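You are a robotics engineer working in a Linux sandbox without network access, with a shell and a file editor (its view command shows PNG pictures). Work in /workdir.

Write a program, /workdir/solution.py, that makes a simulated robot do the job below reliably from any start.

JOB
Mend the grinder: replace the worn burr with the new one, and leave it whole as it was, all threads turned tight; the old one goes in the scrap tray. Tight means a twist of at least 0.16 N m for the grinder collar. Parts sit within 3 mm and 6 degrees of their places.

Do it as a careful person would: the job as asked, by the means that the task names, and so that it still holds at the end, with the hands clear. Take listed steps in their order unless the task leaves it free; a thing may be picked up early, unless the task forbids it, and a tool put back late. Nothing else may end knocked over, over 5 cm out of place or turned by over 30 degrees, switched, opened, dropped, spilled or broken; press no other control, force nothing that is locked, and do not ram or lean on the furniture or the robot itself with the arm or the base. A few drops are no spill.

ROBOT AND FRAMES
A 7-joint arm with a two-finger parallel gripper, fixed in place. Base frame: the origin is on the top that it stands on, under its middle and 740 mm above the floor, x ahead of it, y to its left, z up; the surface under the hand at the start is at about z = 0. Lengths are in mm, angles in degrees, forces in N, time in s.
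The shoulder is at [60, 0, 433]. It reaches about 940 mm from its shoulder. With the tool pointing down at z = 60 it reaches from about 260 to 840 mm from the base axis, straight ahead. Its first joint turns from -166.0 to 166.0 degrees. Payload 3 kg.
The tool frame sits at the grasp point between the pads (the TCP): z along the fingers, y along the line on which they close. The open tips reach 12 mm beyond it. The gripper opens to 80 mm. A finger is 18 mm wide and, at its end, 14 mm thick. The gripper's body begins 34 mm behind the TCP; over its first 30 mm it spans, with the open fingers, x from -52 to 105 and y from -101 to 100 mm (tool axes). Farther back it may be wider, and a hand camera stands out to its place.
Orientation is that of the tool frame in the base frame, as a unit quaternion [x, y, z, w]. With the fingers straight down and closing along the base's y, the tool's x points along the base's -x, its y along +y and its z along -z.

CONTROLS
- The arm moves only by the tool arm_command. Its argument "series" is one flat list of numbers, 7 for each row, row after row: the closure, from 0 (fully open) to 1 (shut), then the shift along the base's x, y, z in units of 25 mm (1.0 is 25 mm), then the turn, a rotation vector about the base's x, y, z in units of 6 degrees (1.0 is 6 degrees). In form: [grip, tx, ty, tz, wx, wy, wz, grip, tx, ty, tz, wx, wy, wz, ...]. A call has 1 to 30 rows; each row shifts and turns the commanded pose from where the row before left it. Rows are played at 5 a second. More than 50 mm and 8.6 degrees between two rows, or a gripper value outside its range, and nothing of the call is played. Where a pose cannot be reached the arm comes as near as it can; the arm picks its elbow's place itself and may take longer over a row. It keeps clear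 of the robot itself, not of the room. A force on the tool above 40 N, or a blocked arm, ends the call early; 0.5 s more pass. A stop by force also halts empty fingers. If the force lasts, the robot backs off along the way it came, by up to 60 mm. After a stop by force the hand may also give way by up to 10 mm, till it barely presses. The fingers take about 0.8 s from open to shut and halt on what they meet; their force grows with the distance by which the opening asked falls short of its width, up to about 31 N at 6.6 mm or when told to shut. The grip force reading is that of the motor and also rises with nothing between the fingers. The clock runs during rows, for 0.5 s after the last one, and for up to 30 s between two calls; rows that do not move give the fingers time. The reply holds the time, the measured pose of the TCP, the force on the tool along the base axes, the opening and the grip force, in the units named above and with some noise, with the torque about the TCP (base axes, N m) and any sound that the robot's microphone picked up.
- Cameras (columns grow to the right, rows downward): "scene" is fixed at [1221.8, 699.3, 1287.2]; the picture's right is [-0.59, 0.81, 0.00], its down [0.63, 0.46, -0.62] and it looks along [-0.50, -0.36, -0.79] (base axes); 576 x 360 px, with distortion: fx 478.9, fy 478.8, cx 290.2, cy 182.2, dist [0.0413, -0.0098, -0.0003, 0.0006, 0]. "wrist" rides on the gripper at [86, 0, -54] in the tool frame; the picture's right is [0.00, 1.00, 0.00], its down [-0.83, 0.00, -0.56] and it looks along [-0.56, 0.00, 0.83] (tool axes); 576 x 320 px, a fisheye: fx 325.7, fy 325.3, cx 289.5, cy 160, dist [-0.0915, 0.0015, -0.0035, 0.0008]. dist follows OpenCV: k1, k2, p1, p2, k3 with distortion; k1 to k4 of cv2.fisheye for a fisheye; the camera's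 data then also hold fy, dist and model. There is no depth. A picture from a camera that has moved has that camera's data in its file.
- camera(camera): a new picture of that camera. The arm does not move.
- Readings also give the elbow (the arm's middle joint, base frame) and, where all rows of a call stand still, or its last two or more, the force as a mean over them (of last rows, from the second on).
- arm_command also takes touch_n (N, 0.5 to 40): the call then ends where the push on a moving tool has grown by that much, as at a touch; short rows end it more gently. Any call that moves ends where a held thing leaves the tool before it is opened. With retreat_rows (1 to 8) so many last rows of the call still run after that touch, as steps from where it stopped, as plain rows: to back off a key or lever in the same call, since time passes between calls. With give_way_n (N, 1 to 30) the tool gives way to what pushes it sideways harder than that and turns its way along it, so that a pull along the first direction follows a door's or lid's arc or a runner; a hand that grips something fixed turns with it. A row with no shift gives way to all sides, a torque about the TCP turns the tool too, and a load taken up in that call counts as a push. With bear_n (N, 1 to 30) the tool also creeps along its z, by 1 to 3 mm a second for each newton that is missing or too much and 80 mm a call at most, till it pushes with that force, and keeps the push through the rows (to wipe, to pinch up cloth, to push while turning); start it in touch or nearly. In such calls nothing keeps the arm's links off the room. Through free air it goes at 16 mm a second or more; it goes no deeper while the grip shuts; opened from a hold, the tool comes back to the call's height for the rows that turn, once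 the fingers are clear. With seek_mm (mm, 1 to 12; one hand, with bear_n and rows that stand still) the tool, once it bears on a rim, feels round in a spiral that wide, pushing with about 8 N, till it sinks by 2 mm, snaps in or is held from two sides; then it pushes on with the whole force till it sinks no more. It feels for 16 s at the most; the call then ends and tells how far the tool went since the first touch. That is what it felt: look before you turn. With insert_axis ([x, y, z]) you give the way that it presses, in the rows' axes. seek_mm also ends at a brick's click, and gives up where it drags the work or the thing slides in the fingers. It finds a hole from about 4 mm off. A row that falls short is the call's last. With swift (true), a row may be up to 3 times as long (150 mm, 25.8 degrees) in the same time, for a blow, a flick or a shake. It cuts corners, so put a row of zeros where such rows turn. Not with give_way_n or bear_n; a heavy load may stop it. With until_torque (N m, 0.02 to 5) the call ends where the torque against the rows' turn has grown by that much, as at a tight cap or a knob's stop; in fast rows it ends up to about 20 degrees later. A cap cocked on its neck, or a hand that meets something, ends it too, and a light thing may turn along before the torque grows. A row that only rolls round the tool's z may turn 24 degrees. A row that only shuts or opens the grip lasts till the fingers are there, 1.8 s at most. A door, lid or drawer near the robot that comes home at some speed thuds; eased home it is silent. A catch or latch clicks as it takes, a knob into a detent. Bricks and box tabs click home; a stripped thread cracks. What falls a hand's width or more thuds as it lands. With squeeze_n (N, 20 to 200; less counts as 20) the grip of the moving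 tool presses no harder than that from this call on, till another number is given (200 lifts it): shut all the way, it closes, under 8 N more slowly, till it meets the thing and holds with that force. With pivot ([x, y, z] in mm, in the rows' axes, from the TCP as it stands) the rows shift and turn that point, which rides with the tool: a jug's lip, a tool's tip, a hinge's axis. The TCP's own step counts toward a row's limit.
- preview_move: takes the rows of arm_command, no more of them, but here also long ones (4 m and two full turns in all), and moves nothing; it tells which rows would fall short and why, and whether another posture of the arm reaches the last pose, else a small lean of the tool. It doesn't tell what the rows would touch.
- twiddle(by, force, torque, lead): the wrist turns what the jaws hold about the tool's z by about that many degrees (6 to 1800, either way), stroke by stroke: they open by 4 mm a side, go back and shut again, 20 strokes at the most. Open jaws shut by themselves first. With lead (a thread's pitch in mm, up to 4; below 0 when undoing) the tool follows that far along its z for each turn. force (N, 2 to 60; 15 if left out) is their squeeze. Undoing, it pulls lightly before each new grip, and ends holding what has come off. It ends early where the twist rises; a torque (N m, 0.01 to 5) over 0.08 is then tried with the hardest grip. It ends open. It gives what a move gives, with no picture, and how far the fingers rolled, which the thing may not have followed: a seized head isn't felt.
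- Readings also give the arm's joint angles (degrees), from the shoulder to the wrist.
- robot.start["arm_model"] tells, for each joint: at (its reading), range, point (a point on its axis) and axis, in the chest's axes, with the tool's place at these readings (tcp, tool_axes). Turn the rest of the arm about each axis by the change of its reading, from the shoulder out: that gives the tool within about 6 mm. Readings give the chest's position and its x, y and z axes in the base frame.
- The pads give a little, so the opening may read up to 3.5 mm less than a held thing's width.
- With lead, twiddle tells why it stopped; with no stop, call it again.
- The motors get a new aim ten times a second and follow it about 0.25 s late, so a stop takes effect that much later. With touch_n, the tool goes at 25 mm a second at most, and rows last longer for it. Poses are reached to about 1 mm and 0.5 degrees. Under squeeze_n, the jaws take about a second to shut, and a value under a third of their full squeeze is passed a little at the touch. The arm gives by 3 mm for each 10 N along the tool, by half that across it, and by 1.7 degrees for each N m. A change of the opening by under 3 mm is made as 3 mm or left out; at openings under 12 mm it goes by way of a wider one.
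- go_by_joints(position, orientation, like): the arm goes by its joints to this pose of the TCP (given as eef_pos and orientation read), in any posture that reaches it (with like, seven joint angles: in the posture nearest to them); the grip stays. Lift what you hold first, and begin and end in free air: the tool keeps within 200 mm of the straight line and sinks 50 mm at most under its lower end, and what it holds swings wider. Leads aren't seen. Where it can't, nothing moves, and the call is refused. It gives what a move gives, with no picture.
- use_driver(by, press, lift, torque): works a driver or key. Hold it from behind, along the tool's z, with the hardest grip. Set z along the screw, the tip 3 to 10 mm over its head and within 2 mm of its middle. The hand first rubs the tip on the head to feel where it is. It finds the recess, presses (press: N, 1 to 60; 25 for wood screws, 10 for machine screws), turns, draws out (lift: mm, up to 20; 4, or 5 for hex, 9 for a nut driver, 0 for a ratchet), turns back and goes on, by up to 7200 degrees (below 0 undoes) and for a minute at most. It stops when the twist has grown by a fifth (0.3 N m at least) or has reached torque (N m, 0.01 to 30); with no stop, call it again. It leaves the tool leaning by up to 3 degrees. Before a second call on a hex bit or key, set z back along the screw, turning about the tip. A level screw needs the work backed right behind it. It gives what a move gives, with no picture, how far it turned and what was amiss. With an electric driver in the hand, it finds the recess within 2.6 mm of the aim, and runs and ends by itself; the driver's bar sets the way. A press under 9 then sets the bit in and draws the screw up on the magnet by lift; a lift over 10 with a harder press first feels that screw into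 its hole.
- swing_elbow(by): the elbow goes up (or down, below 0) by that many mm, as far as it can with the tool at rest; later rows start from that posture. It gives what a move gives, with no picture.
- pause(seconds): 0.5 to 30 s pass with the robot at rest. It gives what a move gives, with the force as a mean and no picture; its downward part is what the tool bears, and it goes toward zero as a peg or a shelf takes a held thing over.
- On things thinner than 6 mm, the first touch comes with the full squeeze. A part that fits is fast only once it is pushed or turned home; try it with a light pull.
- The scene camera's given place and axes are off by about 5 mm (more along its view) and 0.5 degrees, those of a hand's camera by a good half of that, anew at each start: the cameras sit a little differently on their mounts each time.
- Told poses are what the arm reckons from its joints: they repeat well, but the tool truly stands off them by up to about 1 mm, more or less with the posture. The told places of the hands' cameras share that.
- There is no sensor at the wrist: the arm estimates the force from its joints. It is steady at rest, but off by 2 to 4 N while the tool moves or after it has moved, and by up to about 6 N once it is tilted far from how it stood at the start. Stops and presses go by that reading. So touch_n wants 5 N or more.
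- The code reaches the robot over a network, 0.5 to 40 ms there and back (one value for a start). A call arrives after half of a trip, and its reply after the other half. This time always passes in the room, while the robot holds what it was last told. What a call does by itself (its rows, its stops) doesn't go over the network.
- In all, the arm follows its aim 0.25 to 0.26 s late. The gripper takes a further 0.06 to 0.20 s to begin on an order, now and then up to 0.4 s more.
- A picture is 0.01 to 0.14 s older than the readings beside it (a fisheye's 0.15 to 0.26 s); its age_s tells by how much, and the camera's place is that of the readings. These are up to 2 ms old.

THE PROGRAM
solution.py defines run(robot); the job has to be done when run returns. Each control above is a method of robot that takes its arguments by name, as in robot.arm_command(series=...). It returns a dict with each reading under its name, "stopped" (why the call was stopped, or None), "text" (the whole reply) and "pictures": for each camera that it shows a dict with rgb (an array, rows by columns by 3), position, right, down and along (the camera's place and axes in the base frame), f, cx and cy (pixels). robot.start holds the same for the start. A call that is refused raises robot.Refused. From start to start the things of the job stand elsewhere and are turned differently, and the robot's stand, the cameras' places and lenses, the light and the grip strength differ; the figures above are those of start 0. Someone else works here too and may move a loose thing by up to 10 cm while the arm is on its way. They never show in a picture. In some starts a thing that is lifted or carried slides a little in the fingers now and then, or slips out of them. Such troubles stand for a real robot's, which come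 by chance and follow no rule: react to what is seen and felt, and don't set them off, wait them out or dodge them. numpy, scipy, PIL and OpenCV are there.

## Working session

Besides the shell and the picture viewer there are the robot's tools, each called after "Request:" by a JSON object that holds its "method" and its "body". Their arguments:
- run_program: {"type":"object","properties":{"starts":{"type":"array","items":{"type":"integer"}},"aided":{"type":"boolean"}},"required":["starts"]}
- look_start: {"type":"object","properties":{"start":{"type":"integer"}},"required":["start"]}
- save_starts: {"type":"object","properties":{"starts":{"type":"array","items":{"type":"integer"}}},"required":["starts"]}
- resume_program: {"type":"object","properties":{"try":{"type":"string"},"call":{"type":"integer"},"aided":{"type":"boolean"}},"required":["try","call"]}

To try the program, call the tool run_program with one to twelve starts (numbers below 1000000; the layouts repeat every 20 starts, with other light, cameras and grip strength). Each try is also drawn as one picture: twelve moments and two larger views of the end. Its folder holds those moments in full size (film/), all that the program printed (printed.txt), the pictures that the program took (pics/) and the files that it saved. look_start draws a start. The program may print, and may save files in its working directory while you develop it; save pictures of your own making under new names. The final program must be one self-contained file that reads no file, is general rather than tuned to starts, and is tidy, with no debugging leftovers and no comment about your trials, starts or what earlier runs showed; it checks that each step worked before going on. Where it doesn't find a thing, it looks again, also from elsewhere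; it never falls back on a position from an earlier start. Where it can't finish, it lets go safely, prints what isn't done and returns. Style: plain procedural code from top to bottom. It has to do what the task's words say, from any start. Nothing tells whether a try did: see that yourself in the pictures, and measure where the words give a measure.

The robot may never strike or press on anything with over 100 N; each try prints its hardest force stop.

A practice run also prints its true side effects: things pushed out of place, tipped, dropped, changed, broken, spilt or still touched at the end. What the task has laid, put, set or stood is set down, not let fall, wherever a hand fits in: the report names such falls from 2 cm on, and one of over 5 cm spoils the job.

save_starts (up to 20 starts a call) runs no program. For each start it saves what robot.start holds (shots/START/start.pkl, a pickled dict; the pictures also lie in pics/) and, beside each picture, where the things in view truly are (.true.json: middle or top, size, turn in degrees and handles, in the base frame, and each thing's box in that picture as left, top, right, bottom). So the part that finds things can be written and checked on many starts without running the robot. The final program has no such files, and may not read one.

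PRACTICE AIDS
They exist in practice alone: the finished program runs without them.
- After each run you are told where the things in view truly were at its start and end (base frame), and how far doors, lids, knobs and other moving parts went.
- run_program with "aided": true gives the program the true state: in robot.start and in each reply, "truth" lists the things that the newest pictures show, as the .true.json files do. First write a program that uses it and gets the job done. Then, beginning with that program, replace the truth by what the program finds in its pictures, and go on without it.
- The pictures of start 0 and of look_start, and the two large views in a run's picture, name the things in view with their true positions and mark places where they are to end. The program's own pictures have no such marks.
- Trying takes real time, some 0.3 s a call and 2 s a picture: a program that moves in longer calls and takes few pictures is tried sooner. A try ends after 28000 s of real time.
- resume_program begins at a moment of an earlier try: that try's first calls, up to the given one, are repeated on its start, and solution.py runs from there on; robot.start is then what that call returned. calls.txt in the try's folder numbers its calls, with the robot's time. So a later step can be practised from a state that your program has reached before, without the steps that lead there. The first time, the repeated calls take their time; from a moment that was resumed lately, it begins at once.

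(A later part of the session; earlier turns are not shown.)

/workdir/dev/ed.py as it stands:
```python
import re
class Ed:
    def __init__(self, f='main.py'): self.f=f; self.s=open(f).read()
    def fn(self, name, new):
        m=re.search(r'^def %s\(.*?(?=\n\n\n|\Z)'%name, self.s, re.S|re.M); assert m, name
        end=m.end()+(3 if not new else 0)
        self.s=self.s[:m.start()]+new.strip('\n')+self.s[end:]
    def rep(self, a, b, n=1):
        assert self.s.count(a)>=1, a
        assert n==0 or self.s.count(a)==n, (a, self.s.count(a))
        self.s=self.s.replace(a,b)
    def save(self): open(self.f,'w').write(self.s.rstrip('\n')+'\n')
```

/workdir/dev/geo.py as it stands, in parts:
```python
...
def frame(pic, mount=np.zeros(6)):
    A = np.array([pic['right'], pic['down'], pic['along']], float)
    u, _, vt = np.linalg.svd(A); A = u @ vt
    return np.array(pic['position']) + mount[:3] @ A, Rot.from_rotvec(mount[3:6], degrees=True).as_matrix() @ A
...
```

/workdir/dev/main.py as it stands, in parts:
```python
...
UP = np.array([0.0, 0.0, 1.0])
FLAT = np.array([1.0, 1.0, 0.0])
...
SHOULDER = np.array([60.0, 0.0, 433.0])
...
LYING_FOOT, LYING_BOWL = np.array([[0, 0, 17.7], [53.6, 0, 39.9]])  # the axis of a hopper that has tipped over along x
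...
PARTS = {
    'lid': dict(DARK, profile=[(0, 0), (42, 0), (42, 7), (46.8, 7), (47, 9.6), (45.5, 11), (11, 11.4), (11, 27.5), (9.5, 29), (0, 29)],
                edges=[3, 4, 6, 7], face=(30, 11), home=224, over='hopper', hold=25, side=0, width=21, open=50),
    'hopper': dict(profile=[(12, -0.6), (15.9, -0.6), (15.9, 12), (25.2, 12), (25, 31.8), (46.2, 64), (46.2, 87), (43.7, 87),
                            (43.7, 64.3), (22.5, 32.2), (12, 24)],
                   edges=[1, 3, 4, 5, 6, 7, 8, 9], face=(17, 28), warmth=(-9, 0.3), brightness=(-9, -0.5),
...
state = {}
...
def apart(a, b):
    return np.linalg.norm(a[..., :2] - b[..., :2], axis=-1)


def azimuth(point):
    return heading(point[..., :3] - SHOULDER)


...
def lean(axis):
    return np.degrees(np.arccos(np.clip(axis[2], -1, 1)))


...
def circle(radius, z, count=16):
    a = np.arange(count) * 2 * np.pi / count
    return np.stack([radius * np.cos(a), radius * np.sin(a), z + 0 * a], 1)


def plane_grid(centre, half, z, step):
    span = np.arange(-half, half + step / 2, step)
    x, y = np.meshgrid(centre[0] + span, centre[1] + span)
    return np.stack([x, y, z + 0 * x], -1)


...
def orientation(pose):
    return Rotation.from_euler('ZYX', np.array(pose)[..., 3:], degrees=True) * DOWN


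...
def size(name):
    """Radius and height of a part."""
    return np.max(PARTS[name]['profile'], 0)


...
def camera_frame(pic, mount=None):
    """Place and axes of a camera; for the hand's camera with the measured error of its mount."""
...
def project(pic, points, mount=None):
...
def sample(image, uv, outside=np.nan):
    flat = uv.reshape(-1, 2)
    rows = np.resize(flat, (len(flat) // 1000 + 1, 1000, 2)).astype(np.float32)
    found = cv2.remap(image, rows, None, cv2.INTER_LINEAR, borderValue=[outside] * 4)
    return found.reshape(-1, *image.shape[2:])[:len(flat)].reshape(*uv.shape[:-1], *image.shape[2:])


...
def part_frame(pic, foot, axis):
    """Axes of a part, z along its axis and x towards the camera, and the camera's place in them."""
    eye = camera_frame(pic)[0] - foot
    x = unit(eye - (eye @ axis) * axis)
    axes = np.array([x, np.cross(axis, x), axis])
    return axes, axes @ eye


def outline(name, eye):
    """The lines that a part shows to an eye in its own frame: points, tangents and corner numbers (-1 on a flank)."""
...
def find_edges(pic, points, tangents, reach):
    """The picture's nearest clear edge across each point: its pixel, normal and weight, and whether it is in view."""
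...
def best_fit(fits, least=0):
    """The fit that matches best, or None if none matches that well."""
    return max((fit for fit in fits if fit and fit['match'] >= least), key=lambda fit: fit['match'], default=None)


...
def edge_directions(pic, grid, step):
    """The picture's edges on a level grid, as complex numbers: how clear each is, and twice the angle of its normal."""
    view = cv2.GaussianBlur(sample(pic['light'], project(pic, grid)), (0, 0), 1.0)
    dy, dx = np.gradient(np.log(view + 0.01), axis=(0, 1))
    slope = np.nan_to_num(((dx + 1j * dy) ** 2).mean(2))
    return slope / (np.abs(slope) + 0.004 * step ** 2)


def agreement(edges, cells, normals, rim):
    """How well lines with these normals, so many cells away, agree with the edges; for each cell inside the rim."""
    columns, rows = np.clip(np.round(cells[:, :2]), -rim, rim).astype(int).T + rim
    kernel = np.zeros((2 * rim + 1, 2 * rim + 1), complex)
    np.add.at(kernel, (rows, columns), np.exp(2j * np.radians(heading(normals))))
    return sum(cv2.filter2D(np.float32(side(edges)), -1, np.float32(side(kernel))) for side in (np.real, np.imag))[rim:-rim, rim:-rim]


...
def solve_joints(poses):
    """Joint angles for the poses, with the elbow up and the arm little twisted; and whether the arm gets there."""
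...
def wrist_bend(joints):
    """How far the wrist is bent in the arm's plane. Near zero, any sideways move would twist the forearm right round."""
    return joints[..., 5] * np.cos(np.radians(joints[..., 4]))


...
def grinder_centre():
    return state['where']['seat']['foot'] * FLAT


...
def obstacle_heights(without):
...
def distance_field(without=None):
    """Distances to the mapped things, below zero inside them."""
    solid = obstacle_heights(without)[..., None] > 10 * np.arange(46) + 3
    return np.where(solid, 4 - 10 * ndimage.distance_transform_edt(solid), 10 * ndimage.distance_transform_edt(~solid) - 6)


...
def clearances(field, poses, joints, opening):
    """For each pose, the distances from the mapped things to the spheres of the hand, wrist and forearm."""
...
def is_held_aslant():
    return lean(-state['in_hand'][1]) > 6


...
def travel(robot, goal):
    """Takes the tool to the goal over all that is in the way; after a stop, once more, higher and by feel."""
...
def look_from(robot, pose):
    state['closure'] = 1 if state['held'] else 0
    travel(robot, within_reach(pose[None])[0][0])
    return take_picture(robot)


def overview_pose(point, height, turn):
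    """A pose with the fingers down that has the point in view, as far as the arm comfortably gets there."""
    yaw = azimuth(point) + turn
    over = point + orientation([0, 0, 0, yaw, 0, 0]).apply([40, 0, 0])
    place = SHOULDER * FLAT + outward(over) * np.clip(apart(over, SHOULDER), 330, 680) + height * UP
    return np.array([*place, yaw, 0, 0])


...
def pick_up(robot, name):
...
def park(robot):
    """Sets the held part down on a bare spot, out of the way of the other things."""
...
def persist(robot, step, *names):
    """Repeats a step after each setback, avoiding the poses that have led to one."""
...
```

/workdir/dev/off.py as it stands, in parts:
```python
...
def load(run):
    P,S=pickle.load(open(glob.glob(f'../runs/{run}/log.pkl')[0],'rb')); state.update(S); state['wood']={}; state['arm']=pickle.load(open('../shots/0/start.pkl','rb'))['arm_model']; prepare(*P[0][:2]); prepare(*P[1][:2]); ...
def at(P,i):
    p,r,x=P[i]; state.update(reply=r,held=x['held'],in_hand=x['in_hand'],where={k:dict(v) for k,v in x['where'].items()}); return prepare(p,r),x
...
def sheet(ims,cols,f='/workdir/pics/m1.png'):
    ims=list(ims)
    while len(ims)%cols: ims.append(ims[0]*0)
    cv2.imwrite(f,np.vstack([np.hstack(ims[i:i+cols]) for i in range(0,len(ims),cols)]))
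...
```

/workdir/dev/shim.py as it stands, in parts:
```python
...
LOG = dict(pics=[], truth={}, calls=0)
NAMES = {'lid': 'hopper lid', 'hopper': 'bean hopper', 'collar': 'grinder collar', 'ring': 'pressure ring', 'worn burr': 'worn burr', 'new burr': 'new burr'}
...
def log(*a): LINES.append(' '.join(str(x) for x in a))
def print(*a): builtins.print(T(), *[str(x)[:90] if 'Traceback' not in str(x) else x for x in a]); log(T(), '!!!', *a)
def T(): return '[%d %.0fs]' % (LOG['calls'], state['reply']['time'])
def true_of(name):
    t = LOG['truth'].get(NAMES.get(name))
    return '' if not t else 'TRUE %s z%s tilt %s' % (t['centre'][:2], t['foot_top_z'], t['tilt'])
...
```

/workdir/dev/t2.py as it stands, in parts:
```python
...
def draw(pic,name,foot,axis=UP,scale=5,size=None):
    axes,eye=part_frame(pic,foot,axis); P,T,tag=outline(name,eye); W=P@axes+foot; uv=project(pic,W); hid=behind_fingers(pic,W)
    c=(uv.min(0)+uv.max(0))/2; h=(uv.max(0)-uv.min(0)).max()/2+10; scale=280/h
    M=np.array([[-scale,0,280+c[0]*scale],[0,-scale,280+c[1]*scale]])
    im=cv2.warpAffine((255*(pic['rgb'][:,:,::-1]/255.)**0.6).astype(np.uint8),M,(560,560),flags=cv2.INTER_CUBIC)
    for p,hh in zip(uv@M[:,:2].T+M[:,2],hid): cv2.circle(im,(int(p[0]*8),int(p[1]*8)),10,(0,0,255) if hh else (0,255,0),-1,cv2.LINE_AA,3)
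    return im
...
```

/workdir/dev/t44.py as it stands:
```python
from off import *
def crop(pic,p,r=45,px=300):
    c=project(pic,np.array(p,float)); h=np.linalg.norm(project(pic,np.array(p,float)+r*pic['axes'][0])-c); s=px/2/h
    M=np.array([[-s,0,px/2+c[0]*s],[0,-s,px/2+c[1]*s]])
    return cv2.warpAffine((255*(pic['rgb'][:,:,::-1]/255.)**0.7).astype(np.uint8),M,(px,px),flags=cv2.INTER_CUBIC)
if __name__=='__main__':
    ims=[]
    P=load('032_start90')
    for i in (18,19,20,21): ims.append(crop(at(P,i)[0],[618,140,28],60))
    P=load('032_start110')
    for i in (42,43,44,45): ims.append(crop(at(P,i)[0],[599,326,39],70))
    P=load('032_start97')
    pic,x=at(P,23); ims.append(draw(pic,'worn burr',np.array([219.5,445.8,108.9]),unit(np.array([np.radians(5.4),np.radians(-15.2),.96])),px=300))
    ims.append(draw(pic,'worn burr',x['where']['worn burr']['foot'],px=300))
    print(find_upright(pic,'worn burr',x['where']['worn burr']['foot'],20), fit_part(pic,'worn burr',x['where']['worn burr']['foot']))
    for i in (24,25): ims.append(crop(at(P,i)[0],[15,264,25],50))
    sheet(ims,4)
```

View /workdir/pics/m1.png

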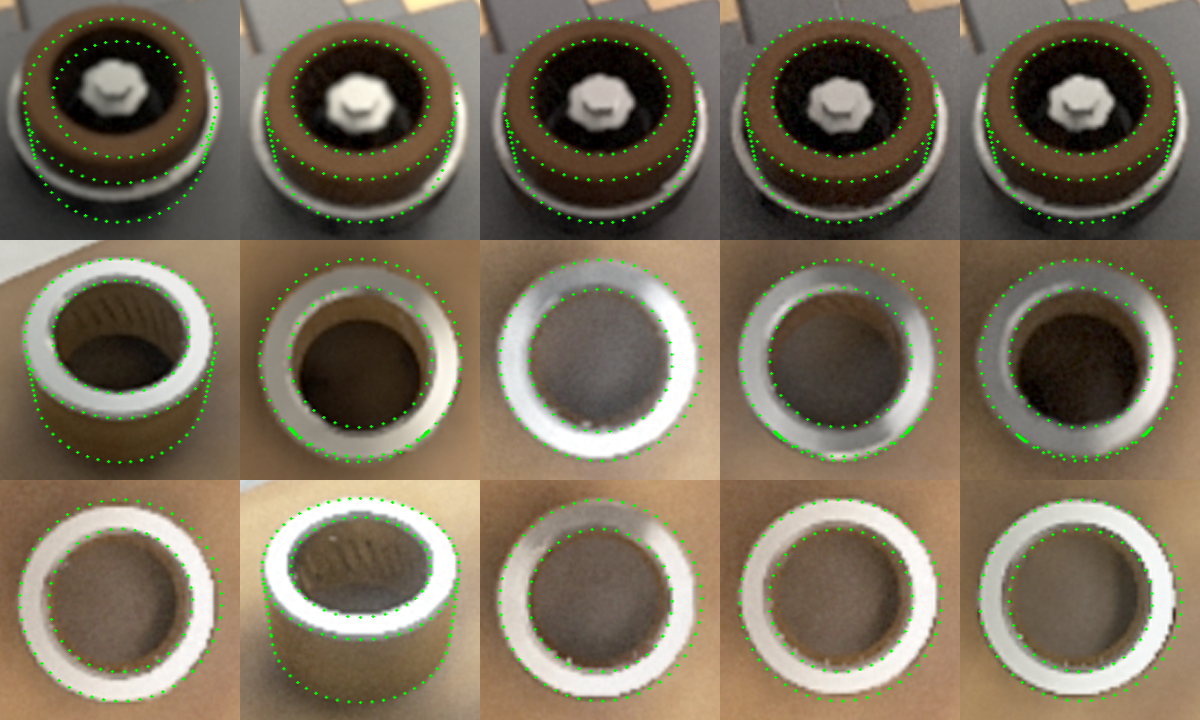

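```bash
cd /workdir/dev && cat stage.py; python3 - <<'EOF'
from off import *
P=load('028_start0')
for p,r,x in P[14:17]: print(x['truth'].get('bean hopper'))
print(state['arm']['range'])
EOF
grep -n 'fit_part(\|find_leaning(\|is_smoky\|is_dark' main.py | cut -c1-110
```

```text
# ======== staged drop (development only) ========
STAGE = dict(name='hopper', done=False, tilt=40, nth=1)
RNG = np.random.default_rng()
_set_down = set_down
def set_down(robot, foot, yaw, shifts, leeway):
    if state['held'] == STAGE['name'] and not STAGE['done']:
        STAGE['done'] = True
        goal = resting_poses(foot + 50 * UP, yaw)
        way = route(goal, 25)[0]
        d = apart(way, grinder_centre())
        k = np.argmax(d > RNG.uniform(130, 260)) or len(way) - 1
        pose = way[k].copy(); pose[2] = max(pose[2], 81 + RNG.uniform(60, 120))
        travel(robot, pose)
        for _ in range(60):
            a = RNG.uniform(0, 2 * np.pi)
            turn = Rotation.from_rotvec(STAGE['tilt'] * np.array([np.cos(a), np.sin(a), 0]), degrees=True)
            middle = held_place()[0] + 45 * UP
            goal = make_pose(middle + turn.apply(pose[:3] - middle), turn * orientation(pose), pose[3])
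            j, ok = solve_joints(goal[None])
            if ok[0] and wrist_bend(j[0]) > 22 and abs(j[0, 4]) < 35 and j[0, 3] > 45 and clearances(distance_field(), goal[None], j, 30).min() > 15:
                break
        else:
            log('no staging pose'); goal = pose
        move(robot, goal, step=8, turn=5, rest=2)
        log(T(), 'staged drop towards', heading(turn.apply(UP)) - azimuth(pose), 'from radial, at', held_place()[0])
        robot.arm_command(series=[0.4, 0, 0, 0, 0, 0, 0])
        held, state['held'] = state['held'], None
        state['closure'] = 0.4
        move(robot, shifted(pose, 40 * UP))
        state['held'] = held
        set_opening(robot, 0)
    return _set_down(robot, foot, yaw, shifts, leeway)
def _run(robot):
    state.clear()
    state.update(reply=robot.start, arm=robot.start['arm_model'], wood={}, held=None, closure=0, screwed=True)
    try:
        persist(robot, survey)
        for step in [(put_aside, 'lid'), (put_aside, 'hopper'), (build_in, 'hopper'), (build_in, 'lid')]:
            persist(robot, *step)
        print('staged done')
    except (Stuck, robot.Refused) as reason:
        print('Giving up', reason)
        if state['held']:
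            let_go(robot)
    state['held'] = None
    back_off(robot, 100)
{'name': 'bean hopper', 'centre': [470.0, 160.0, 187.0], 'size': [92.0, 92.0, 88.0], 'yaw': -180.0, 'tilt': 0, 'foot_top_z': [143.0, 231.0]}
{'name': 'bean hopper', 'centre': [482.0, -96.0, 35.0], 'size': [92.0, 92.0, 88.0], 'yaw': -149.0, 'tilt': 68, 'foot_top_z': [-40.0, 110.0]}
{'name': 'bean hopper', 'centre': [482.0, -96.0, 35.0], 'size': [92.0, 92.0, 88.0], 'yaw': -149.0, 'tilt': 68, 'foot_top_z': [-40.0, 110.0]}
[[-164.0, 164.0], [-99.0, 99.0], [-164.0, 164.0], [6.0, 174.0], [-164.0, 164.0], [-33.0, 179.0], [-209.0, 119.0]]
205:def is_dark(pic):
210:def is_smoky(pic):
283:def fit_part(pic, name, foot, axis=UP, slack=(5, 5, 0, 0, 0, 0), reaches=(3, 2, 2), frame=np.eye(3)):
364:    return best_fit([fit_part(pic, name, place) for place in likely_places(pic, name, foot, half)], 0.55)
367:def find_leaning(pic, name, foot, axis):
369:    fit = fit_part(pic, name, foot, axis, (4, 4, 4, 5, 5, 0), (8, 5, 3, 2, 2))
374:        fit = best_fit([fit] + [fit_part(pic, name, top + shift - size(name)[1] * other, other, (6, 6, 6, 
381:    camera, black, smoky, guesses = camera_frame(pic)[0], is_dark(pic), is_smoky(pic), []
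400:    smoky = sample(np.float32(is_smoky(pic)), project(pic, grid), 0)
403:    fits = [fit_part(pic, 'hopper', foot, axis, (3, 3, 1, 1, 1, 5), (8, 5, 3, 2, 2))
405:    return best_fit([fit for fit in fits if share(pic, is_smoky(pic), fit['foot'] + 58 * fit['axis'] + cir
417:            fit = best_fit([fit_part(pic, 'lid', foot + shift, UP, (6, 6, 4, 0, 0, 0), (12, 8, 5, 3, 2)) f
436:    lid = share(pic, is_dark(pic), grid[..., None, :] + np.vstack([circle(36, 235), circle(15, 235, 6), ci
437:    beside = share(pic, is_dark(pic), grid[..., None, :] + circle(64, 235))
792:    if fit_part(near[-1], 'lid', lid)['match'] < 0.5:
836:    free = find_leaning(pic, name, (fit or place)['foot'], (fit or place)['axis'])
853:            yield [best_fit([find_leaning(pic, name, place['foot'], place['axis'])], 0.58)]
857:        yield [best_fit([find_leaning(pic, name, foot, UP)], 0.7) for foot in likely_places(pic, name, spo
1001:    fit = fit_part(pic, name, foot, axis, (1.5, 0.7, 0, 0, 0, 0), (5, 3, 2), pic['tool'])
1005:        slid = best_fit([fit_part(pic, name, pic['tcp'] + shift + turn.apply(foot - pic['tcp']), turn.app
```

```bash
cd /workdir/dev && cat > drop.py <<'EOF'


# ======== staged drops (development only) ========
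RNG = np.random.default_rng()
def staged_drop(robot, tilts, near=None):
    """Carries the held part to a random spot, turns the hand and lets go; returns the spot."""
    name, grid = state['held'], state['grid']
    bare = 10 * ndimage.distance_transform_edt(obstacle_heights(name) == 0)
    reach = apart(grid, SHOULDER)
    ok = (bare > (45 if near is None else near)) & (state['inland'] > 110) & (reach > 380) & (reach < 680) & (apart(grid, grinder_centre()) < 380)
    if near is not None: ok &= bare < near + 40
    spots, field = grid[ok], distance_field()
    for k in range(400):
        spot = spots[RNG.integers(len(spots))]
        tilt = RNG.uniform(*tilts) * (1 - max(k - 250, 0) / 300)
        start = np.array([*spot[:2], 170, azimuth(spot) + RNG.uniform(-50, 50), 0, 0])
        end = start + [0, 0, RNG.uniform(-75, -40), 0, tilt, 0]
        turned = end + [0, 0, 170 - end[2], 0, 0, 0]
        path = np.vstack([np.linspace(start, turned, 8), end])
        j, good = solve_joints(path)
        if good.all() and wrist_bend(j).min() > 12 and clearances(field, path, j, 80).min() > 15:
            break
    else:
        log('no staging pose'); return None
    travel(robot, start)
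    rows = lambda a, b, n: [state['closure'], *(b - a)[:3] / 25 / n, *(orientation(a + (b - a) / n) * orientation(a).inv()).as_rotvec(degrees=True) / 6] * n
    robot.arm_command(series=rows(start, turned, 24)); robot.arm_command(series=rows(turned, end, 6))
    log(T(), 'staged drop', name, 'tilt %.0f' % tilt, spot)
    state['closure'] = 0
    robot.arm_command(series=[0, 0, 0, 0, 0, 0, 0] * 4)
    robot.arm_command(series=rows(end, turned, 4)); state['reply'] = robot.arm_command(series=rows(turned, start, 20))
    return spot
EOF
cat > collect.py <<'EOF'
def _run(robot):
    state.clear()
    state.update(reply=robot.start, arm=robot.start['arm_model'], wood={}, held=None, closure=0, screwed=True)
    persist(robot, survey)
    def sample_views(robot, name):
        if not state['held']: pick_up(robot, name)
        if is_held_aslant(): park(robot); pick_up(robot, name)
        spot = staged_drop(robot, (70, 135) if name != 'lid' else (20, 100), near=RNG.choice([None, None, 10]))
        if spot is None: return park(robot)
        state['held'] = None
        state['where'][name].update(foot=spot, axis=UP)
        first = len(LOG['pics'])
        for turn in (90, 5, -75, 170):
            look_from(robot, overview_pose(spot, 260, turn))
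            t = LOG['truth'].get(NAMES[name])
            if t: seen = t; state['where'][name]['foot'] = np.array([*t['centre'][:2], 0.])
        look_from(robot, overview_pose(state['where'][name]['foot'], 130, 45))
        log(T(), 'SAMPLE', name, first, spot, true_of(name))
    for step in [(sample_views, 'new burr'), (put_aside, 'lid'), (put_aside, 'hopper'), (sample_views, 'collar'), (sample_views, 'ring'), (sample_views, 'worn burr'), (sample_views, 'hopper'), (sample_views, 'lid')]:
        try: persist(robot, *step)
        except Stuck as e: print('stuck', e); break
EOF
cat main.py shim.py drop.py collect.py > ../solution.py
```

```text
(no output)
```

Request:
{"method": "run_program", "body": {"starts": [0,2,8,9,11,12,14,18,3,6], "aided": true}}

```text
start 0: the program ran to its end; ended at 654 s after 364 calls; force stops 0; side effects: mill worn was dropped, not set down; picture: runs/033_start0/film.png
truly, at the start (base frame, mm): new burr middle [598.0, 260.0, 12.0], turned 89.0 degrees; bean hopper middle [470.0, 160.0, 187.0], turned -180.0 degrees; hopper lid middle [470.0, 160.0, 239.0], turned -180.0 degrees; grinder collar middle [470.0, 160.0, 133.0], turned -180.0 degrees; scrap tray top [240.0, 220.0, 4.0], turned -180.0 degrees; grinder body middle [470.0, 188.0, 64.0], turned -180.0 degrees; scrap tray middle [240.0, 220.0, 14.0], turned -180.0 degrees
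truly, at the end (base frame, mm): new burr middle [721.0, 271.0, 12.0], turned -52.0 degrees; pressure ring middle [573.0, 219.0, 8.0], turned -125.0 degrees; bean hopper middle [676.0, 126.0, 35.0], turned 115.0 degrees; hopper lid middle [406.0, -39.0, 15.0], turned 3.0 degrees; grinder collar middle [591.0, 290.0, 24.0], turned 179.0 degrees; worn burr middle [658.0, 245.0, 12.0], turned 122.0 degrees; scrap tray top [240.0, 220.0, 4.0], turned -180.0 degrees; grinder body middle [470.0, 188.0, 64.0], turned -180.0 degrees; scrap tray middle [240.0, 220.0, 14.0], turned -180.0 degrees; leaflet middle [801.0, -52.0, 133.0], turned -176.0 degrees
[323 578s] the lid slipped out of the fingers; trying again
[364 654s] real 506 s, cpu 36

start 2: the program ran to its end; ended at 722 s after 389 calls; force stops 0; side effects: mill worn was dropped, not set down; picture: runs/033_start2/film.png
truly, at the start (base frame, mm): new burr middle [181.0, -229.0, 12.0], turned -10.0 degrees; bean hopper middle [403.0, -276.0, 187.0], turned -45.0 degrees; hopper lid middle [403.0, -276.0, 239.0], turned -45.0 degrees; grinder collar middle [403.0, -276.0, 133.0], turned -45.0 degrees; scrap tray top [523.0, -481.0, 4.0], turned -45.0 degrees
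truly, at the end (base frame, mm): new burr middle [569.0, -176.0, 12.0], turned 30.0 degrees; pressure ring middle [617.0, -102.0, 8.0], turned -111.0 degrees; bean hopper middle [556.0, -304.0, 35.0], turned -57.0 degrees; hopper lid middle [673.0, -176.0, 15.0], turned 128.0 degrees; grinder collar middle [544.0, -131.0, 24.0], turned -138.0 degrees; worn burr middle [563.0, -223.0, 12.0], turned -145.0 degrees; scrap tray top [520.0, -485.0, 4.0], turned -42.0 degrees; grinder body middle [384.0, -295.0, 64.0], turned -45.0 degrees; scrap tray middle [520.0, -485.0, 14.0], turned -42.0 degrees; leaflet middle [433.0, 182.0, 133.0], turned -41.0 degrees
[48 66s] the new burr slipped out of the fingers; trying again
[57 79s] the new burr slipped out of the fingers; trying again
[66 102s] the hand did not get through; trying again
[389 722s] real 529 s, cpu 29

start 8: the program ran to its end; ended at 643 s after 351 calls; force stops 0; side effects: none; picture: runs/033_start8/film.png
truly, at the start (base frame, mm): new burr middle [347.0, 76.0, 12.0], turned -59.0 degrees; bean hopper middle [480.0, 90.0, 187.0], turned 0.0 degrees; hopper lid middle [480.0, 90.0, 239.0], turned 0.0 degrees; grinder collar middle [480.0, 90.0, 133.0], turned 0.0 degrees; scrap tray top [710.0, 30.0, 4.0], turned 0.0 degrees; grinder body middle [480.0, 62.0, 64.0], turned 0.0 degrees
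truly, at the end (base frame, mm): 
[351 643s] real 495 s, cpu 28

start 9: the program ran to its end; ended at 849 s after 462 calls; force stops 0; side effects: none; picture: runs/033_start9/film.png
truly, at the start (base frame, mm): new burr middle [724.0, -279.0, 12.0], turned 70.0 degrees; bean hopper middle [445.0, -219.0, 187.0], turned 135.0 degrees; hopper lid middle [445.0, -219.0, 239.0], turned 135.0 degrees; grinder collar middle [445.0, -219.0, 133.0], turned 135.0 degrees; scrap tray top [325.0, -14.0, 4.0], turned 135.0 degrees; grinder body middle [465.0, -200.0, 64.0], turned 135.0 degrees; leaflet middle [413.0, -596.0, 133.0], turned 141.0 degrees
truly, at the end (base frame, mm): new burr middle [635.0, -430.0, 12.0], turned 173.0 degrees; pressure ring middle [429.0, -353.0, 8.0], turned 116.0 degrees; bean hopper middle [504.0, -350.0, 35.0], turned 45.0 degrees; hopper lid middle [570.0, -248.0, 27.0], turned 97.0 degrees; grinder collar middle [605.0, -376.0, 24.0], turned 94.0 degrees; worn burr middle [542.0, -270.0, 12.0], turned 142.0 degrees; scrap tray top [325.0, -14.0, 4.0], turned 135.0 degrees; grinder body middle [465.0, -200.0, 64.0], turned 135.0 degrees; scrap tray middle [325.0, -14.0, 14.0], turned 135.0 degrees; leaflet middle [413.0, -596.0, 133.0], turned 141.0 degrees
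[88 142s] the hand did not get through; trying again
[146 246s] the hand did not get through; trying again
[462 849s] real 625 s, cpu 49

start 11: the program ran to its end; ended at 716 s after 389 calls; force stops 0; side effects: mill worn was dropped, not set down; picture: runs/033_start11/film.png
truly, at the start (base frame, mm): new burr middle [589.0, 270.0, 12.0], turned 38.0 degrees; bean hopper middle [420.0, 210.0, 187.0], turned -180.0 degrees; hopper lid middle [420.0, 210.0, 239.0], turned -180.0 degrees; grinder collar middle [420.0, 210.0, 133.0], turned -180.0 degrees; scrap tray top [190.0, 270.0, 4.0], turned -180.0 degrees; grinder body middle [420.0, 238.0, 64.0], turned -180.0 degrees
truly, at the end (base frame, mm): 
[71 108s] the fingers did not close on the new burr; trying again
[84 126s] the new burr slipped out of the fingers; trying again
[389 716s] real 547 s, cpu 41

start 12: the program ran to its end; ended at 612 s after 333 calls; force stops 0; side effects: mill worn was dropped, not set down; picture: runs/033_start12/film.png
truly, at the start (base frame, mm): new burr middle [349.0, 44.0, 12.0], turned -84.0 degrees; bean hopper middle [480.0, 90.0, 187.0], turned 0.0 degrees; hopper lid middle [480.0, 90.0, 239.0], turned 0.0 degrees; grinder collar middle [480.0, 90.0, 133.0], turned 0.0 degrees; scrap tray top [710.0, 30.0, 4.0], turned 0.0 degrees; leaflet middle [279.0, 392.0, 133.0], turned 4.0 degrees
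truly, at the end (base frame, mm): new burr middle [597.0, 206.0, 12.0], turned -119.0 degrees; pressure ring middle [573.0, 53.0, 8.0], turned -50.0 degrees; bean hopper middle [330.0, 200.0, 44.0], turned 70.0 degrees; hopper lid middle [661.0, 123.0, 38.0], turned -59.0 degrees; grinder collar middle [682.0, 169.0, 24.0], turned -58.0 degrees; worn burr middle [652.0, -2.0, 26.0], turned 15.0 degrees; scrap tray top [700.0, 27.0, 4.0], turned -2.0 degrees; scrap tray middle [700.0, 27.0, 14.0], turned -2.0 degrees; grinder body middle [480.0, 62.0, 64.0], turned 0.0 degrees
[333 612s] real 487 s, cpu 30

start 14: the program ran to its end; ended at 653 s after 361 calls; force stops 0; side effects: none; picture: runs/033_start14/film.png
truly, at the start (base frame, mm): new burr middle [536.0, 279.0, 12.0], turned -58.0 degrees; bean hopper middle [420.0, 210.0, 187.0], turned -180.0 degrees; hopper lid middle [420.0, 210.0, 239.0], turned -180.0 degrees; grinder collar middle [420.0, 210.0, 133.0], turned -180.0 degrees; scrap tray top [190.0, 270.0, 4.0], turned -180.0 degrees; grinder body middle [420.0, 238.0, 64.0], turned -180.0 degrees
truly, at the end (base frame, mm): 
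[285 517s] the hopper slipped out of the fingers; trying again
[316 575s] the lid slipped out of the fingers; trying again
[361 653s] real 539 s, cpu 42

start 18: the program ran to its end; ended at 859 s after 466 calls; force stops 0; side effects: none; picture: runs/033_start18/film.png
truly, at the start (base frame, mm): new burr middle [287.0, 137.0, 12.0], turned -27.0 degrees; bean hopper middle [480.0, 90.0, 187.0], turned 0.0 degrees; hopper lid middle [480.0, 90.0, 239.0], turned 0.0 degrees; grinder collar middle [480.0, 90.0, 133.0], turned 0.0 degrees; scrap tray top [710.0, 30.0, 4.0], turned 0.0 degrees; grinder body middle [480.0, 62.0, 64.0], turned 0.0 degrees
truly, at the end (base frame, mm): 
[77 140s] the hand did not get through; trying again
[134 244s] the hand did not get through; trying again
[466 859s] real 624 s, cpu 43

start 3: the program ran to its end; ended at 608 s after 340 calls; force stops 0; side effects: mill worn was dropped, not set down; picture: runs/033_start3/film.png
truly, at the start (base frame, mm): new burr middle [321.0, 740.0, 12.0], turned 119.0 degrees; bean hopper middle [219.0, 445.0, 187.0], turned -135.0 degrees; hopper lid middle [219.0, 445.0, 239.0], turned -135.0 degrees; grinder collar middle [219.0, 445.0, 133.0], turned -135.0 degrees; scrap tray top [14.0, 325.0, 4.0], turned -135.0 degrees; grinder body middle [200.0, 465.0, 64.0], turned -135.0 degrees
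truly, at the end (base frame, mm): 
[61 88s] the new burr slipped out of the fingers; trying again
[340 608s] real 487 s, cpu 40

start 6: the program ran to its end; ended at 663 s after 356 calls; force stops 0; side effects: mill worn was dropped, not set down; picture: runs/033_start6/film.png
truly, at the start (base frame, mm): new burr middle [288.0, 215.0, 12.0], turned -83.0 degrees; bean hopper middle [311.0, 368.0, 187.0], turned 45.0 degrees; hopper lid middle [311.0, 368.0, 239.0], turned 45.0 degrees; grinder collar middle [311.0, 368.0, 133.0], turned 45.0 degrees; scrap tray top [516.0, 488.0, 4.0], turned 45.0 degrees; leaflet middle [-50.0, 418.0, 133.0], turned 39.0 degrees
truly, at the end (base frame, mm): 
[356 663s] real 502 s, cpu 31
```

```bash
cd /workdir/dev && cat > t48.py <<'EOF'
from off import *
from t44 import crop
import re
NAMES = {'lid': 'hopper lid', 'hopper': 'bean hopper', 'collar': 'grinder collar', 'ring': 'pressure ring', 'worn burr': 'worn burr', 'new burr': 'new burr'}
S=[]
for f in sorted(glob.glob('../runs/033*/log.pkl')):
    run=f.split('/')[2]; L=open(f.replace('.pkl','.txt')).read(); P=load(run)
    for m in re.finditer(r'SAMPLE (worn burr|new burr|ring|collar|hopper|lid) (\d+) \[(.*?)\]',L):
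        name,i=m[1],int(m[2]); t=[P[k][2]['truth'].get(NAMES[name]) for k in range(i,i+5)]; t=[x for x in t if x]
        if not t: print('unseen',run,name); continue
        st={k:state[k] for k in ('wood','mount','tray','arm','grid','heights','inland','yaw')}
        S.append(dict(run=run,name=name,spot=np.array(m[3].split(),float),truth=t[-1],moved=np.ptp([x['centre'] for x in t],axis=0).max(),pics=P[i:i+5],state=st))
pickle.dump(S,open('samples.pkl','wb'))
for n in NAMES: print(n,[(s['truth']['tilt'],int(s['truth']['centre'][2]),int(apart(s['spot'],np.array(s['truth']['centre'])))) for s in S if s['name']==n], 'moved',max([s['moved'] for s in S if s['name']==n]))
EOF
python3 t48.py
```

```text
unseen 033_start11 ring
unseen 033_start11 worn burr
unseen 033_start11 lid
unseen 033_start12 collar
unseen 033_start12 ring
unseen 033_start12 worn burr
unseen 033_start14 new burr
unseen 033_start14 collar
unseen 033_start14 worn burr
unseen 033_start14 lid
unseen 033_start18 new burr
unseen 033_start18 collar
unseen 033_start18 ring
unseen 033_start18 worn burr
unseen 033_start18 hopper
unseen 033_start18 lid
unseen 033_start3 ring
unseen 033_start3 worn burr
unseen 033_start3 lid
unseen 033_start6 new burr
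unseen 033_start6 collar
unseen 033_start6 ring
unseen 033_start6 worn burr
unseen 033_start6 hopper
unseen 033_start6 lid
unseen 033_start8 ring
unseen 033_start8 worn burr
unseen 033_start8 hopper
unseen 033_start8 lid
lid [(0, 15, 78), (41, 38, 47), (0, 15, 0), (19, 27, 26)] moved 0.0
hopper [(68, 35, 47), (68, 35, 53), (68, 35, 14)] moved 0.0
collar [(180, 24, 72), (180, 24, 163), (180, 24, 52), (90, 29, 4), (180, 24, 49), (180, 24, 140)] moved 0.0
ring [(0, 8, 9), (0, 8, 38), (0, 8, 68)] moved 0.0
worn burr [(180, 12, 57), (180, 12, 61), (0, 12, 3)] moved 0.0
new burr [(0, 12, 52), (0, 12, 37), (180, 12, 52), (90, 21, 3)] moved 0.0
```

```bash
cd /workdir/dev && cat > t49.py <<'EOF'
from off import *
import re
ims=[]
for run in ('033_start18','033_start6','033_start8'):
    L=open(f'../runs/{run}/log.txt').read(); P=load(run)
    print(run,''.join(str(min(len(x['truth']),9)) for p,r,x in P))
    for m in list(re.finditer(r'SAMPLE (worn burr|new burr|ring|collar|hopper|lid) (\d+) \[(.*?)\]',L))[:4]:
        ims.append(cv2.resize(P[int(m[2])][0]['rgb'][:,:,::-1],None,fx=.62,fy=.62,interpolation=cv2.INTER_AREA))
sheet(ims,4)
EOF
python3 t49.py
```

```text
033_start18 5555557777777777766777777700000000000000000000000000000000000000000
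033_start6 55555577777700000000000000000000000000000000000000000
033_start8 45555566666766666666866889989800000000000000000000000
```

View /workdir/pics/m1.png

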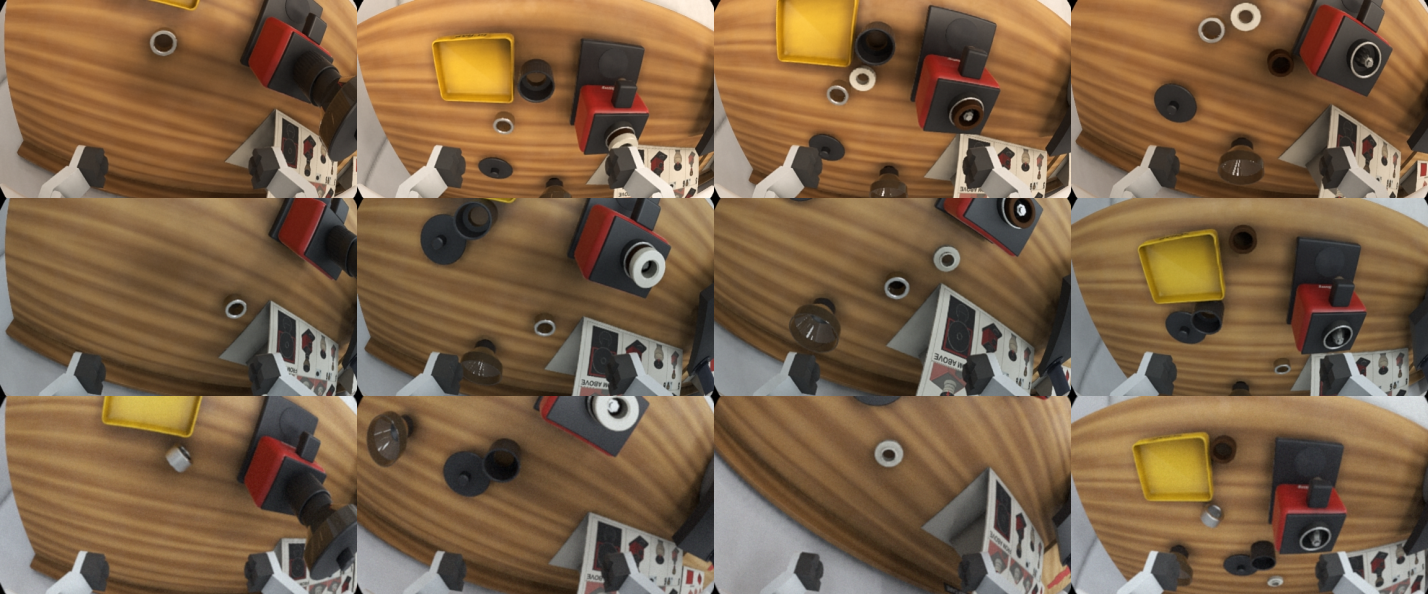

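```bash
cd /workdir/dev && sed -i "s/        if not t: print('unseen',run,name); continue/        t=t or [dict(tilt=-1,centre=[0,0,0])]/" t48.py && python3 t48.py >/dev/null && cat > t50.py <<'EOF'
from off import *
from t44 import crop
S=pickle.load(open('samples.pkl','rb'))
def use(s): state.update(s['state']); return [at(s['pics'],k)[0] for k in range(5)]
ims=[]
for name,tilts in (('new burr',(0,0,180,90)),('worn burr',(0,180,180)),('collar',(180,180,90))):
    left=[s for s in S if s['name']==name]
    for t in tilts:
        s=[s for s in left if s['truth']['tilt']==t][0]; left=[o for o in left if o is not s]
        ims.append(crop(use(s)[4],s['truth']['centre'],34 if 'burr' in name else 48,px=280))
sheet(ims,5)
EOF
python3 t50.py
```

```text
(no output)
```

View /workdir/pics/m1.png

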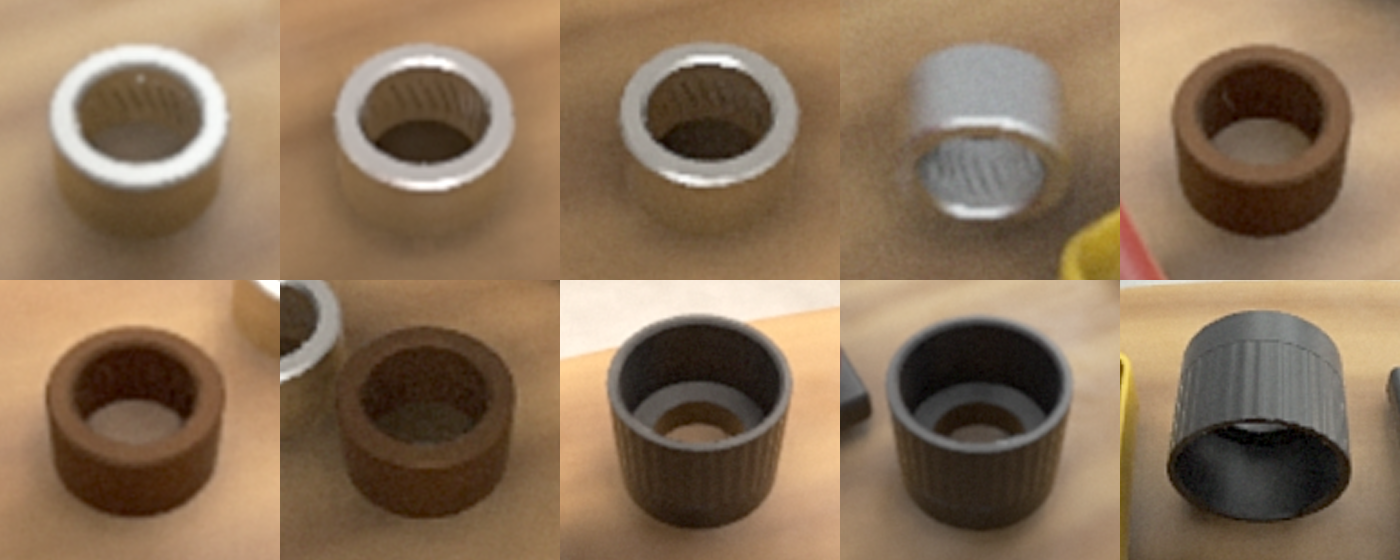

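```bash
cd /workdir/dev && python3 - <<'EOF'
from ed import Ed
import re
e=Ed()
e.rep("edges=[1, 2, 5],\n            face=(18, 24)","edges=[1, 2, 5], under=[0],\n            face=(18, 24)")
e.rep("edges=[3, 4, 6, 7], face=(30, 11)","edges=[3, 4, 6, 7], under=[1], face=(30, 11)")
e.rep("edges=[1, 3, 4, 5, 6, 7, 8, 9], face","edges=[1, 3, 4, 5, 6, 7, 8, 9], under=[0], face")
e.rep("edges=[1, 2, 5], face=(23, 47)","edges=[1, 2, 5], under=[0, 6], face=(23, 47)")
e.rep("edges=[3, 4, 7], face=(17, 16)","edges=[3, 4, 7], under=[0, 1], face=(17, 16)")
e.rep("edges: the corners that show as lines;","edges: the corners that show as lines, under: from below only;")
e.rep("    for i in PARTS[name]['edges']:\n        ring = circle","    for i in PARTS[name]['edges'] + (PARTS[name]['under'] if eye[2] < 0 else []):\n        ring = circle")
e.rep('''    return np.max(PARTS[name]['profile'], 0)
''','''    return np.max(PARTS[name]['profile'], 0)


def middle_of(name, place):
    return place['foot'] + size(name)[1] / 2 * place['axis']


def depth(name, axis):
    """How far a part with this axis reaches below its foot."""
    return np.max(np.array(PARTS[name]['profile']) @ [np.linalg.norm(axis[:2]), -axis[2]])
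''')
e.fn('fit_part','''
def fit_part(pics, name, foot, axis=UP, slack=(5, 5, 0, 0, 0, 0), reaches=(3, 2, 2), frame=np.eye(3)):
    """Pulls a part's outline onto the pictures' edges; slack is how freely it shifts along and turns about the frame's axes."""
    middle = size(name)[1] / 2
    hidden = PARTS[name].get('sunk', 0) - abs(foot[2] - PARTS[name]['home'])

    def moved(x):
        shift, turn = (x * slack).reshape(2, 3) @ frame.T
        turned = Rotation.from_rotvec(turn, degrees=True).apply(axis)
        return foot + shift + middle * (axis - turned), turned

    def misses(x):
        place, turned = moved(x)
        pixels = [project(pic, local @ part_frame(pic, place, turned)[0] + place) for pic, local in zip(pics, outlines)]
        return ((np.vstack(pixels) - uv) * normal).sum(1)

    x = np.zeros(6)
    for reach in reaches:
        outlines, edges = [], []
        for pic in pics:
            axes, eye = part_frame(pic, *moved(x))
            local, tangents, _ = outline(name, eye)
            shown = local[:, 2] >= hidden
            outlines.append(local[shown])
            edges.append(find_edges(pic, local[shown] @ axes + moved(x)[0], tangents[shown] @ axes, reach))
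        uv, normal, weight, in_view = map(np.concatenate, zip(*edges))
        miss = misses(x)
        slopes = np.array([(misses(x + 1e-3 * e) - miss) / 1e-3 if s else 0 * miss for e, s in zip(np.eye(6), slack)])
        for _ in range(3):
            trust = slopes * weight / (1 + (3 * miss / reach) ** 2) / 4
            step = np.linalg.solve(trust @ slopes.T + np.eye(6), trust @ miss + x)
            x, miss = x - step, miss - step @ slopes
    match = (weight * np.exp(-0.5 * miss ** 2)).sum() / max(in_view.sum(), 0.4 * len(in_view))
    return dict(foot=moved(x)[0], axis=moved(x)[1], match=match)
''')
e.s=re.sub(r"(?<!def )fit_part\(pic, ","fit_part([pic], ",e.s)
e.rep("fit_part(near[-1], 'lid', lid)","fit_part(near[-1:], 'lid', lid)")
e.fn('has_colour','''
def has_colour(name, tint):
    warmth, brightness = tint[..., 0] + tint[..., 1], tint[..., 2]
    (least_warm, most_warm), (darkest, brightest) = PARTS[name]['warmth'], PARTS[name]['brightness']
    return (least_warm < warmth) & (warmth < most_warm) & (darkest < brightness) & (brightness < brightest)
''')
e.rep('''    return [place for place in places[:60] if has_colour(pic, name, place)][:4]''',
'''    faces = sample(pic['tint'], project(pic, places[:60, None] + circle(*PARTS[name]['face'], 32)), 0)
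    return places[:60][has_colour(name, np.median(faces, 1))][:4]''')
e.fn('lying_guesses','''
def onto_level(pic, points, z):
    """Where the camera's rays through the points meet the level z."""
    camera = camera_frame(pic)[0]
    return camera + (points - camera) * (z - camera[2]) / (points - camera)[..., 2:]


def likely_patches(pics, name, near, half):
    """The places at the level of near and within half of it where the views show a patch of the part's colour and size."""
    grid = plane_grid(near, half, near[2], 4)
    views = np.array([sample(np.float32(has_colour(name, pic['tint'])), project(pic, grid)) for pic in pics])
    coloured = np.nansum(views, 0) / (np.isfinite(views).sum(0) + 0.3)
    width = size(name)[0] / 10
    patches = ndimage.gaussian_filter(coloured, width) - 0.7 * ndimage.gaussian_filter(coloured, 2.5 * width)
    peaks = (patches == ndimage.maximum_filter(patches, 7)) & (patches > 0.08)
    return grid[peaks][np.argsort(apart(grid[peaks], near) / 1000 - patches[peaks])]


def likely_poses(pics, name, patch, floor):
    """The feet and axes at which a part near the patch, on the floor or a little over it, agrees best with the views' edges."""
    height, rim, guesses = size(name)[1], int(np.hypot(*size(name) * [1, 0.5]) * 0.7), []
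    edges = [edge_directions(pic, plane_grid(patch, 2 * (rim + 24), patch[2], 2), 2) for pic in pics]
    shifts = np.vstack([plane_grid(np.zeros(2), 28, z, 2).reshape(-1, 3) for z in (0, 4, 8, 12)])
    for axis in AXES[AXES[:, 2] > (-0.1 if 'burr' in name else -2)]:
        foot = (patch - height / 2 * axis) * FLAT + (floor + depth(name, axis)) * UP
        middle, scores = foot + height / 2 * axis, 0
        for pic, directions in zip(pics, edges):
            axes, eye = part_frame(pic, foot, axis)
            local, tangents, _ = outline(name, eye)
            points, ahead = onto_level(pic, foot + np.array([local, local + tangents]) @ axes, patch[2])
            found = agreement(directions, (points - onto_level(pic, middle, patch[2])) / 2, np.cross(UP, ahead - points), rim)
            scores += sample(found, (onto_level(pic, middle + shifts, patch[2]) - patch)[:, :2] / 2 + 24, 0) / len(points)
        guesses.append((scores.max(), foot + shifts[scores.argmax()], axis))
    return [guess[1:] for guess in sorted(guesses, key=lambda guess: -guess[0])[:5]]
''')
e.fn('find_lying','')
e.fn('is_smoky','')
e.rep("LYING_FOOT, LYING_BOWL = np.array([[0, 0, 17.7], [53.6, 0, 39.9]])  # the axis of a hopper that has tipped over along x\n",
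"AXES = np.array([(np.sqrt(1 - z * z) * np.cos(2.4 * i), np.sqrt(1 - z * z) * np.sin(2.4 * i), z)\n                 for i, z in enumerate(np.linspace(1, -1, 141))])  # spread evenly over all directions\n")
e.save()
EOF
cat > t51.py <<'EOF'
from off import *
from t44 import crop
S=pickle.load(open('samples.pkl','rb'))
for run,name,i,spot,c in (('032_start90','collar',19,[644,150,0],[606,140,29]),('032_start110','collar',43,[538,345,0],[599,326,39]),('032_start97','worn burr',25,[46,331,0],[15,264,25])):
    P=load(run); S.append(dict(run=run,name=name,spot=np.array(spot,float),truth=dict(centre=c,tilt=-2),pics=P[i:i+4],state={k:state[k] for k in ('wood','mount','tray','arm','grid','heights','inland','yaw')}))
def use(s): state.update(s['state']); return [at(s['pics'],k)[0] for k in range(4)]
def work(k):
    s=S[k]; pics=use(s); name=s['name']; t=time.time(); out=[]
    for n,patch in enumerate(likely_patches(pics,name,s['spot']+min(size(name)[1]/2+5,40)*UP,260)[:5]):
        fits=[fit_part(pics,name,foot,axis,(4,4,4,8,8,8),(8,5,3,2,2)) for foot,axis in likely_poses(pics,name,patch,0)]
        f=best_fit(fits); f['rank']=[g is f for g in fits].index(True); f['patch']=n; f['at']=patch; f['all']=fits; out.append(f)
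    return out,time.time()-t
if __name__=='__main__':
    cv2.setNumThreads(1)
    from multiprocessing import Pool
    with Pool(2) as p: R=p.map(work,range(len(S)),1)
    pickle.dump(R,open('r51.pkl','wb'))
EOF
export OMP_NUM_THREADS=1 OPENBLAS_NUM_THREADS=1; time timeout 570 python3 t51.py
```

```text
real	5m37.362s
user	11m1.990s
sys	0m0.613s
```

```bash
cd /workdir/dev && cat > t52.py <<'EOF'
from t51 import *
R=pickle.load(open('r51.pkl','rb')); ims=[]
for k,(s,(out,t)) in enumerate(zip(S,R)):
    pics=use(s); name=s['name']
    def colour(f):
        pts=f['foot']+np.vstack([circle(.9*r,z,12) for r,z in PARTS[name]['profile']])@part_frame(pics[0],f['foot'],f['axis'])[0]
        v=np.array([sample(np.float32(has_colour(name,p['tint'])),project(p,pts)) for p in pics]); return np.nanmean(v)
    out=sorted(out,key=lambda f:-f['match']); f=out[0]; m=middle_of(name,f); tr=s['truth']
    print(k,name[:6],'m%.2f c%.2f p%d r%d tilt %.0f low %.0f'%(f['match'],colour(f),f['patch'],f['rank'],lean(f['axis']),f['foot'][2]-depth(name,f['axis'])),'T%d e%.0f'%(tr['tilt'],np.linalg.norm(m-tr['centre'])) if tr['tilt']!=-1 else '', '| next', ' '.join('%.2f/%.1f'%(g['match'],colour(g)) for g in out[1:2]))
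    best=max(pics,key=lambda p:-np.abs(project(p,m)-[288,160]).max())
    im=draw(best,name,f['foot'],f['axis'],px=150,pad=10); cv2.putText(im,str(k),(2,12),0,.45,(255,255,0),1); ims.append(im)
sheet(ims,10); print(np.mean([t for _,t in R]))
EOF
python3 t52.py 2>/dev/null | paste - - | column -t -s$'\t'
```

```text
bash: column: command not found
```

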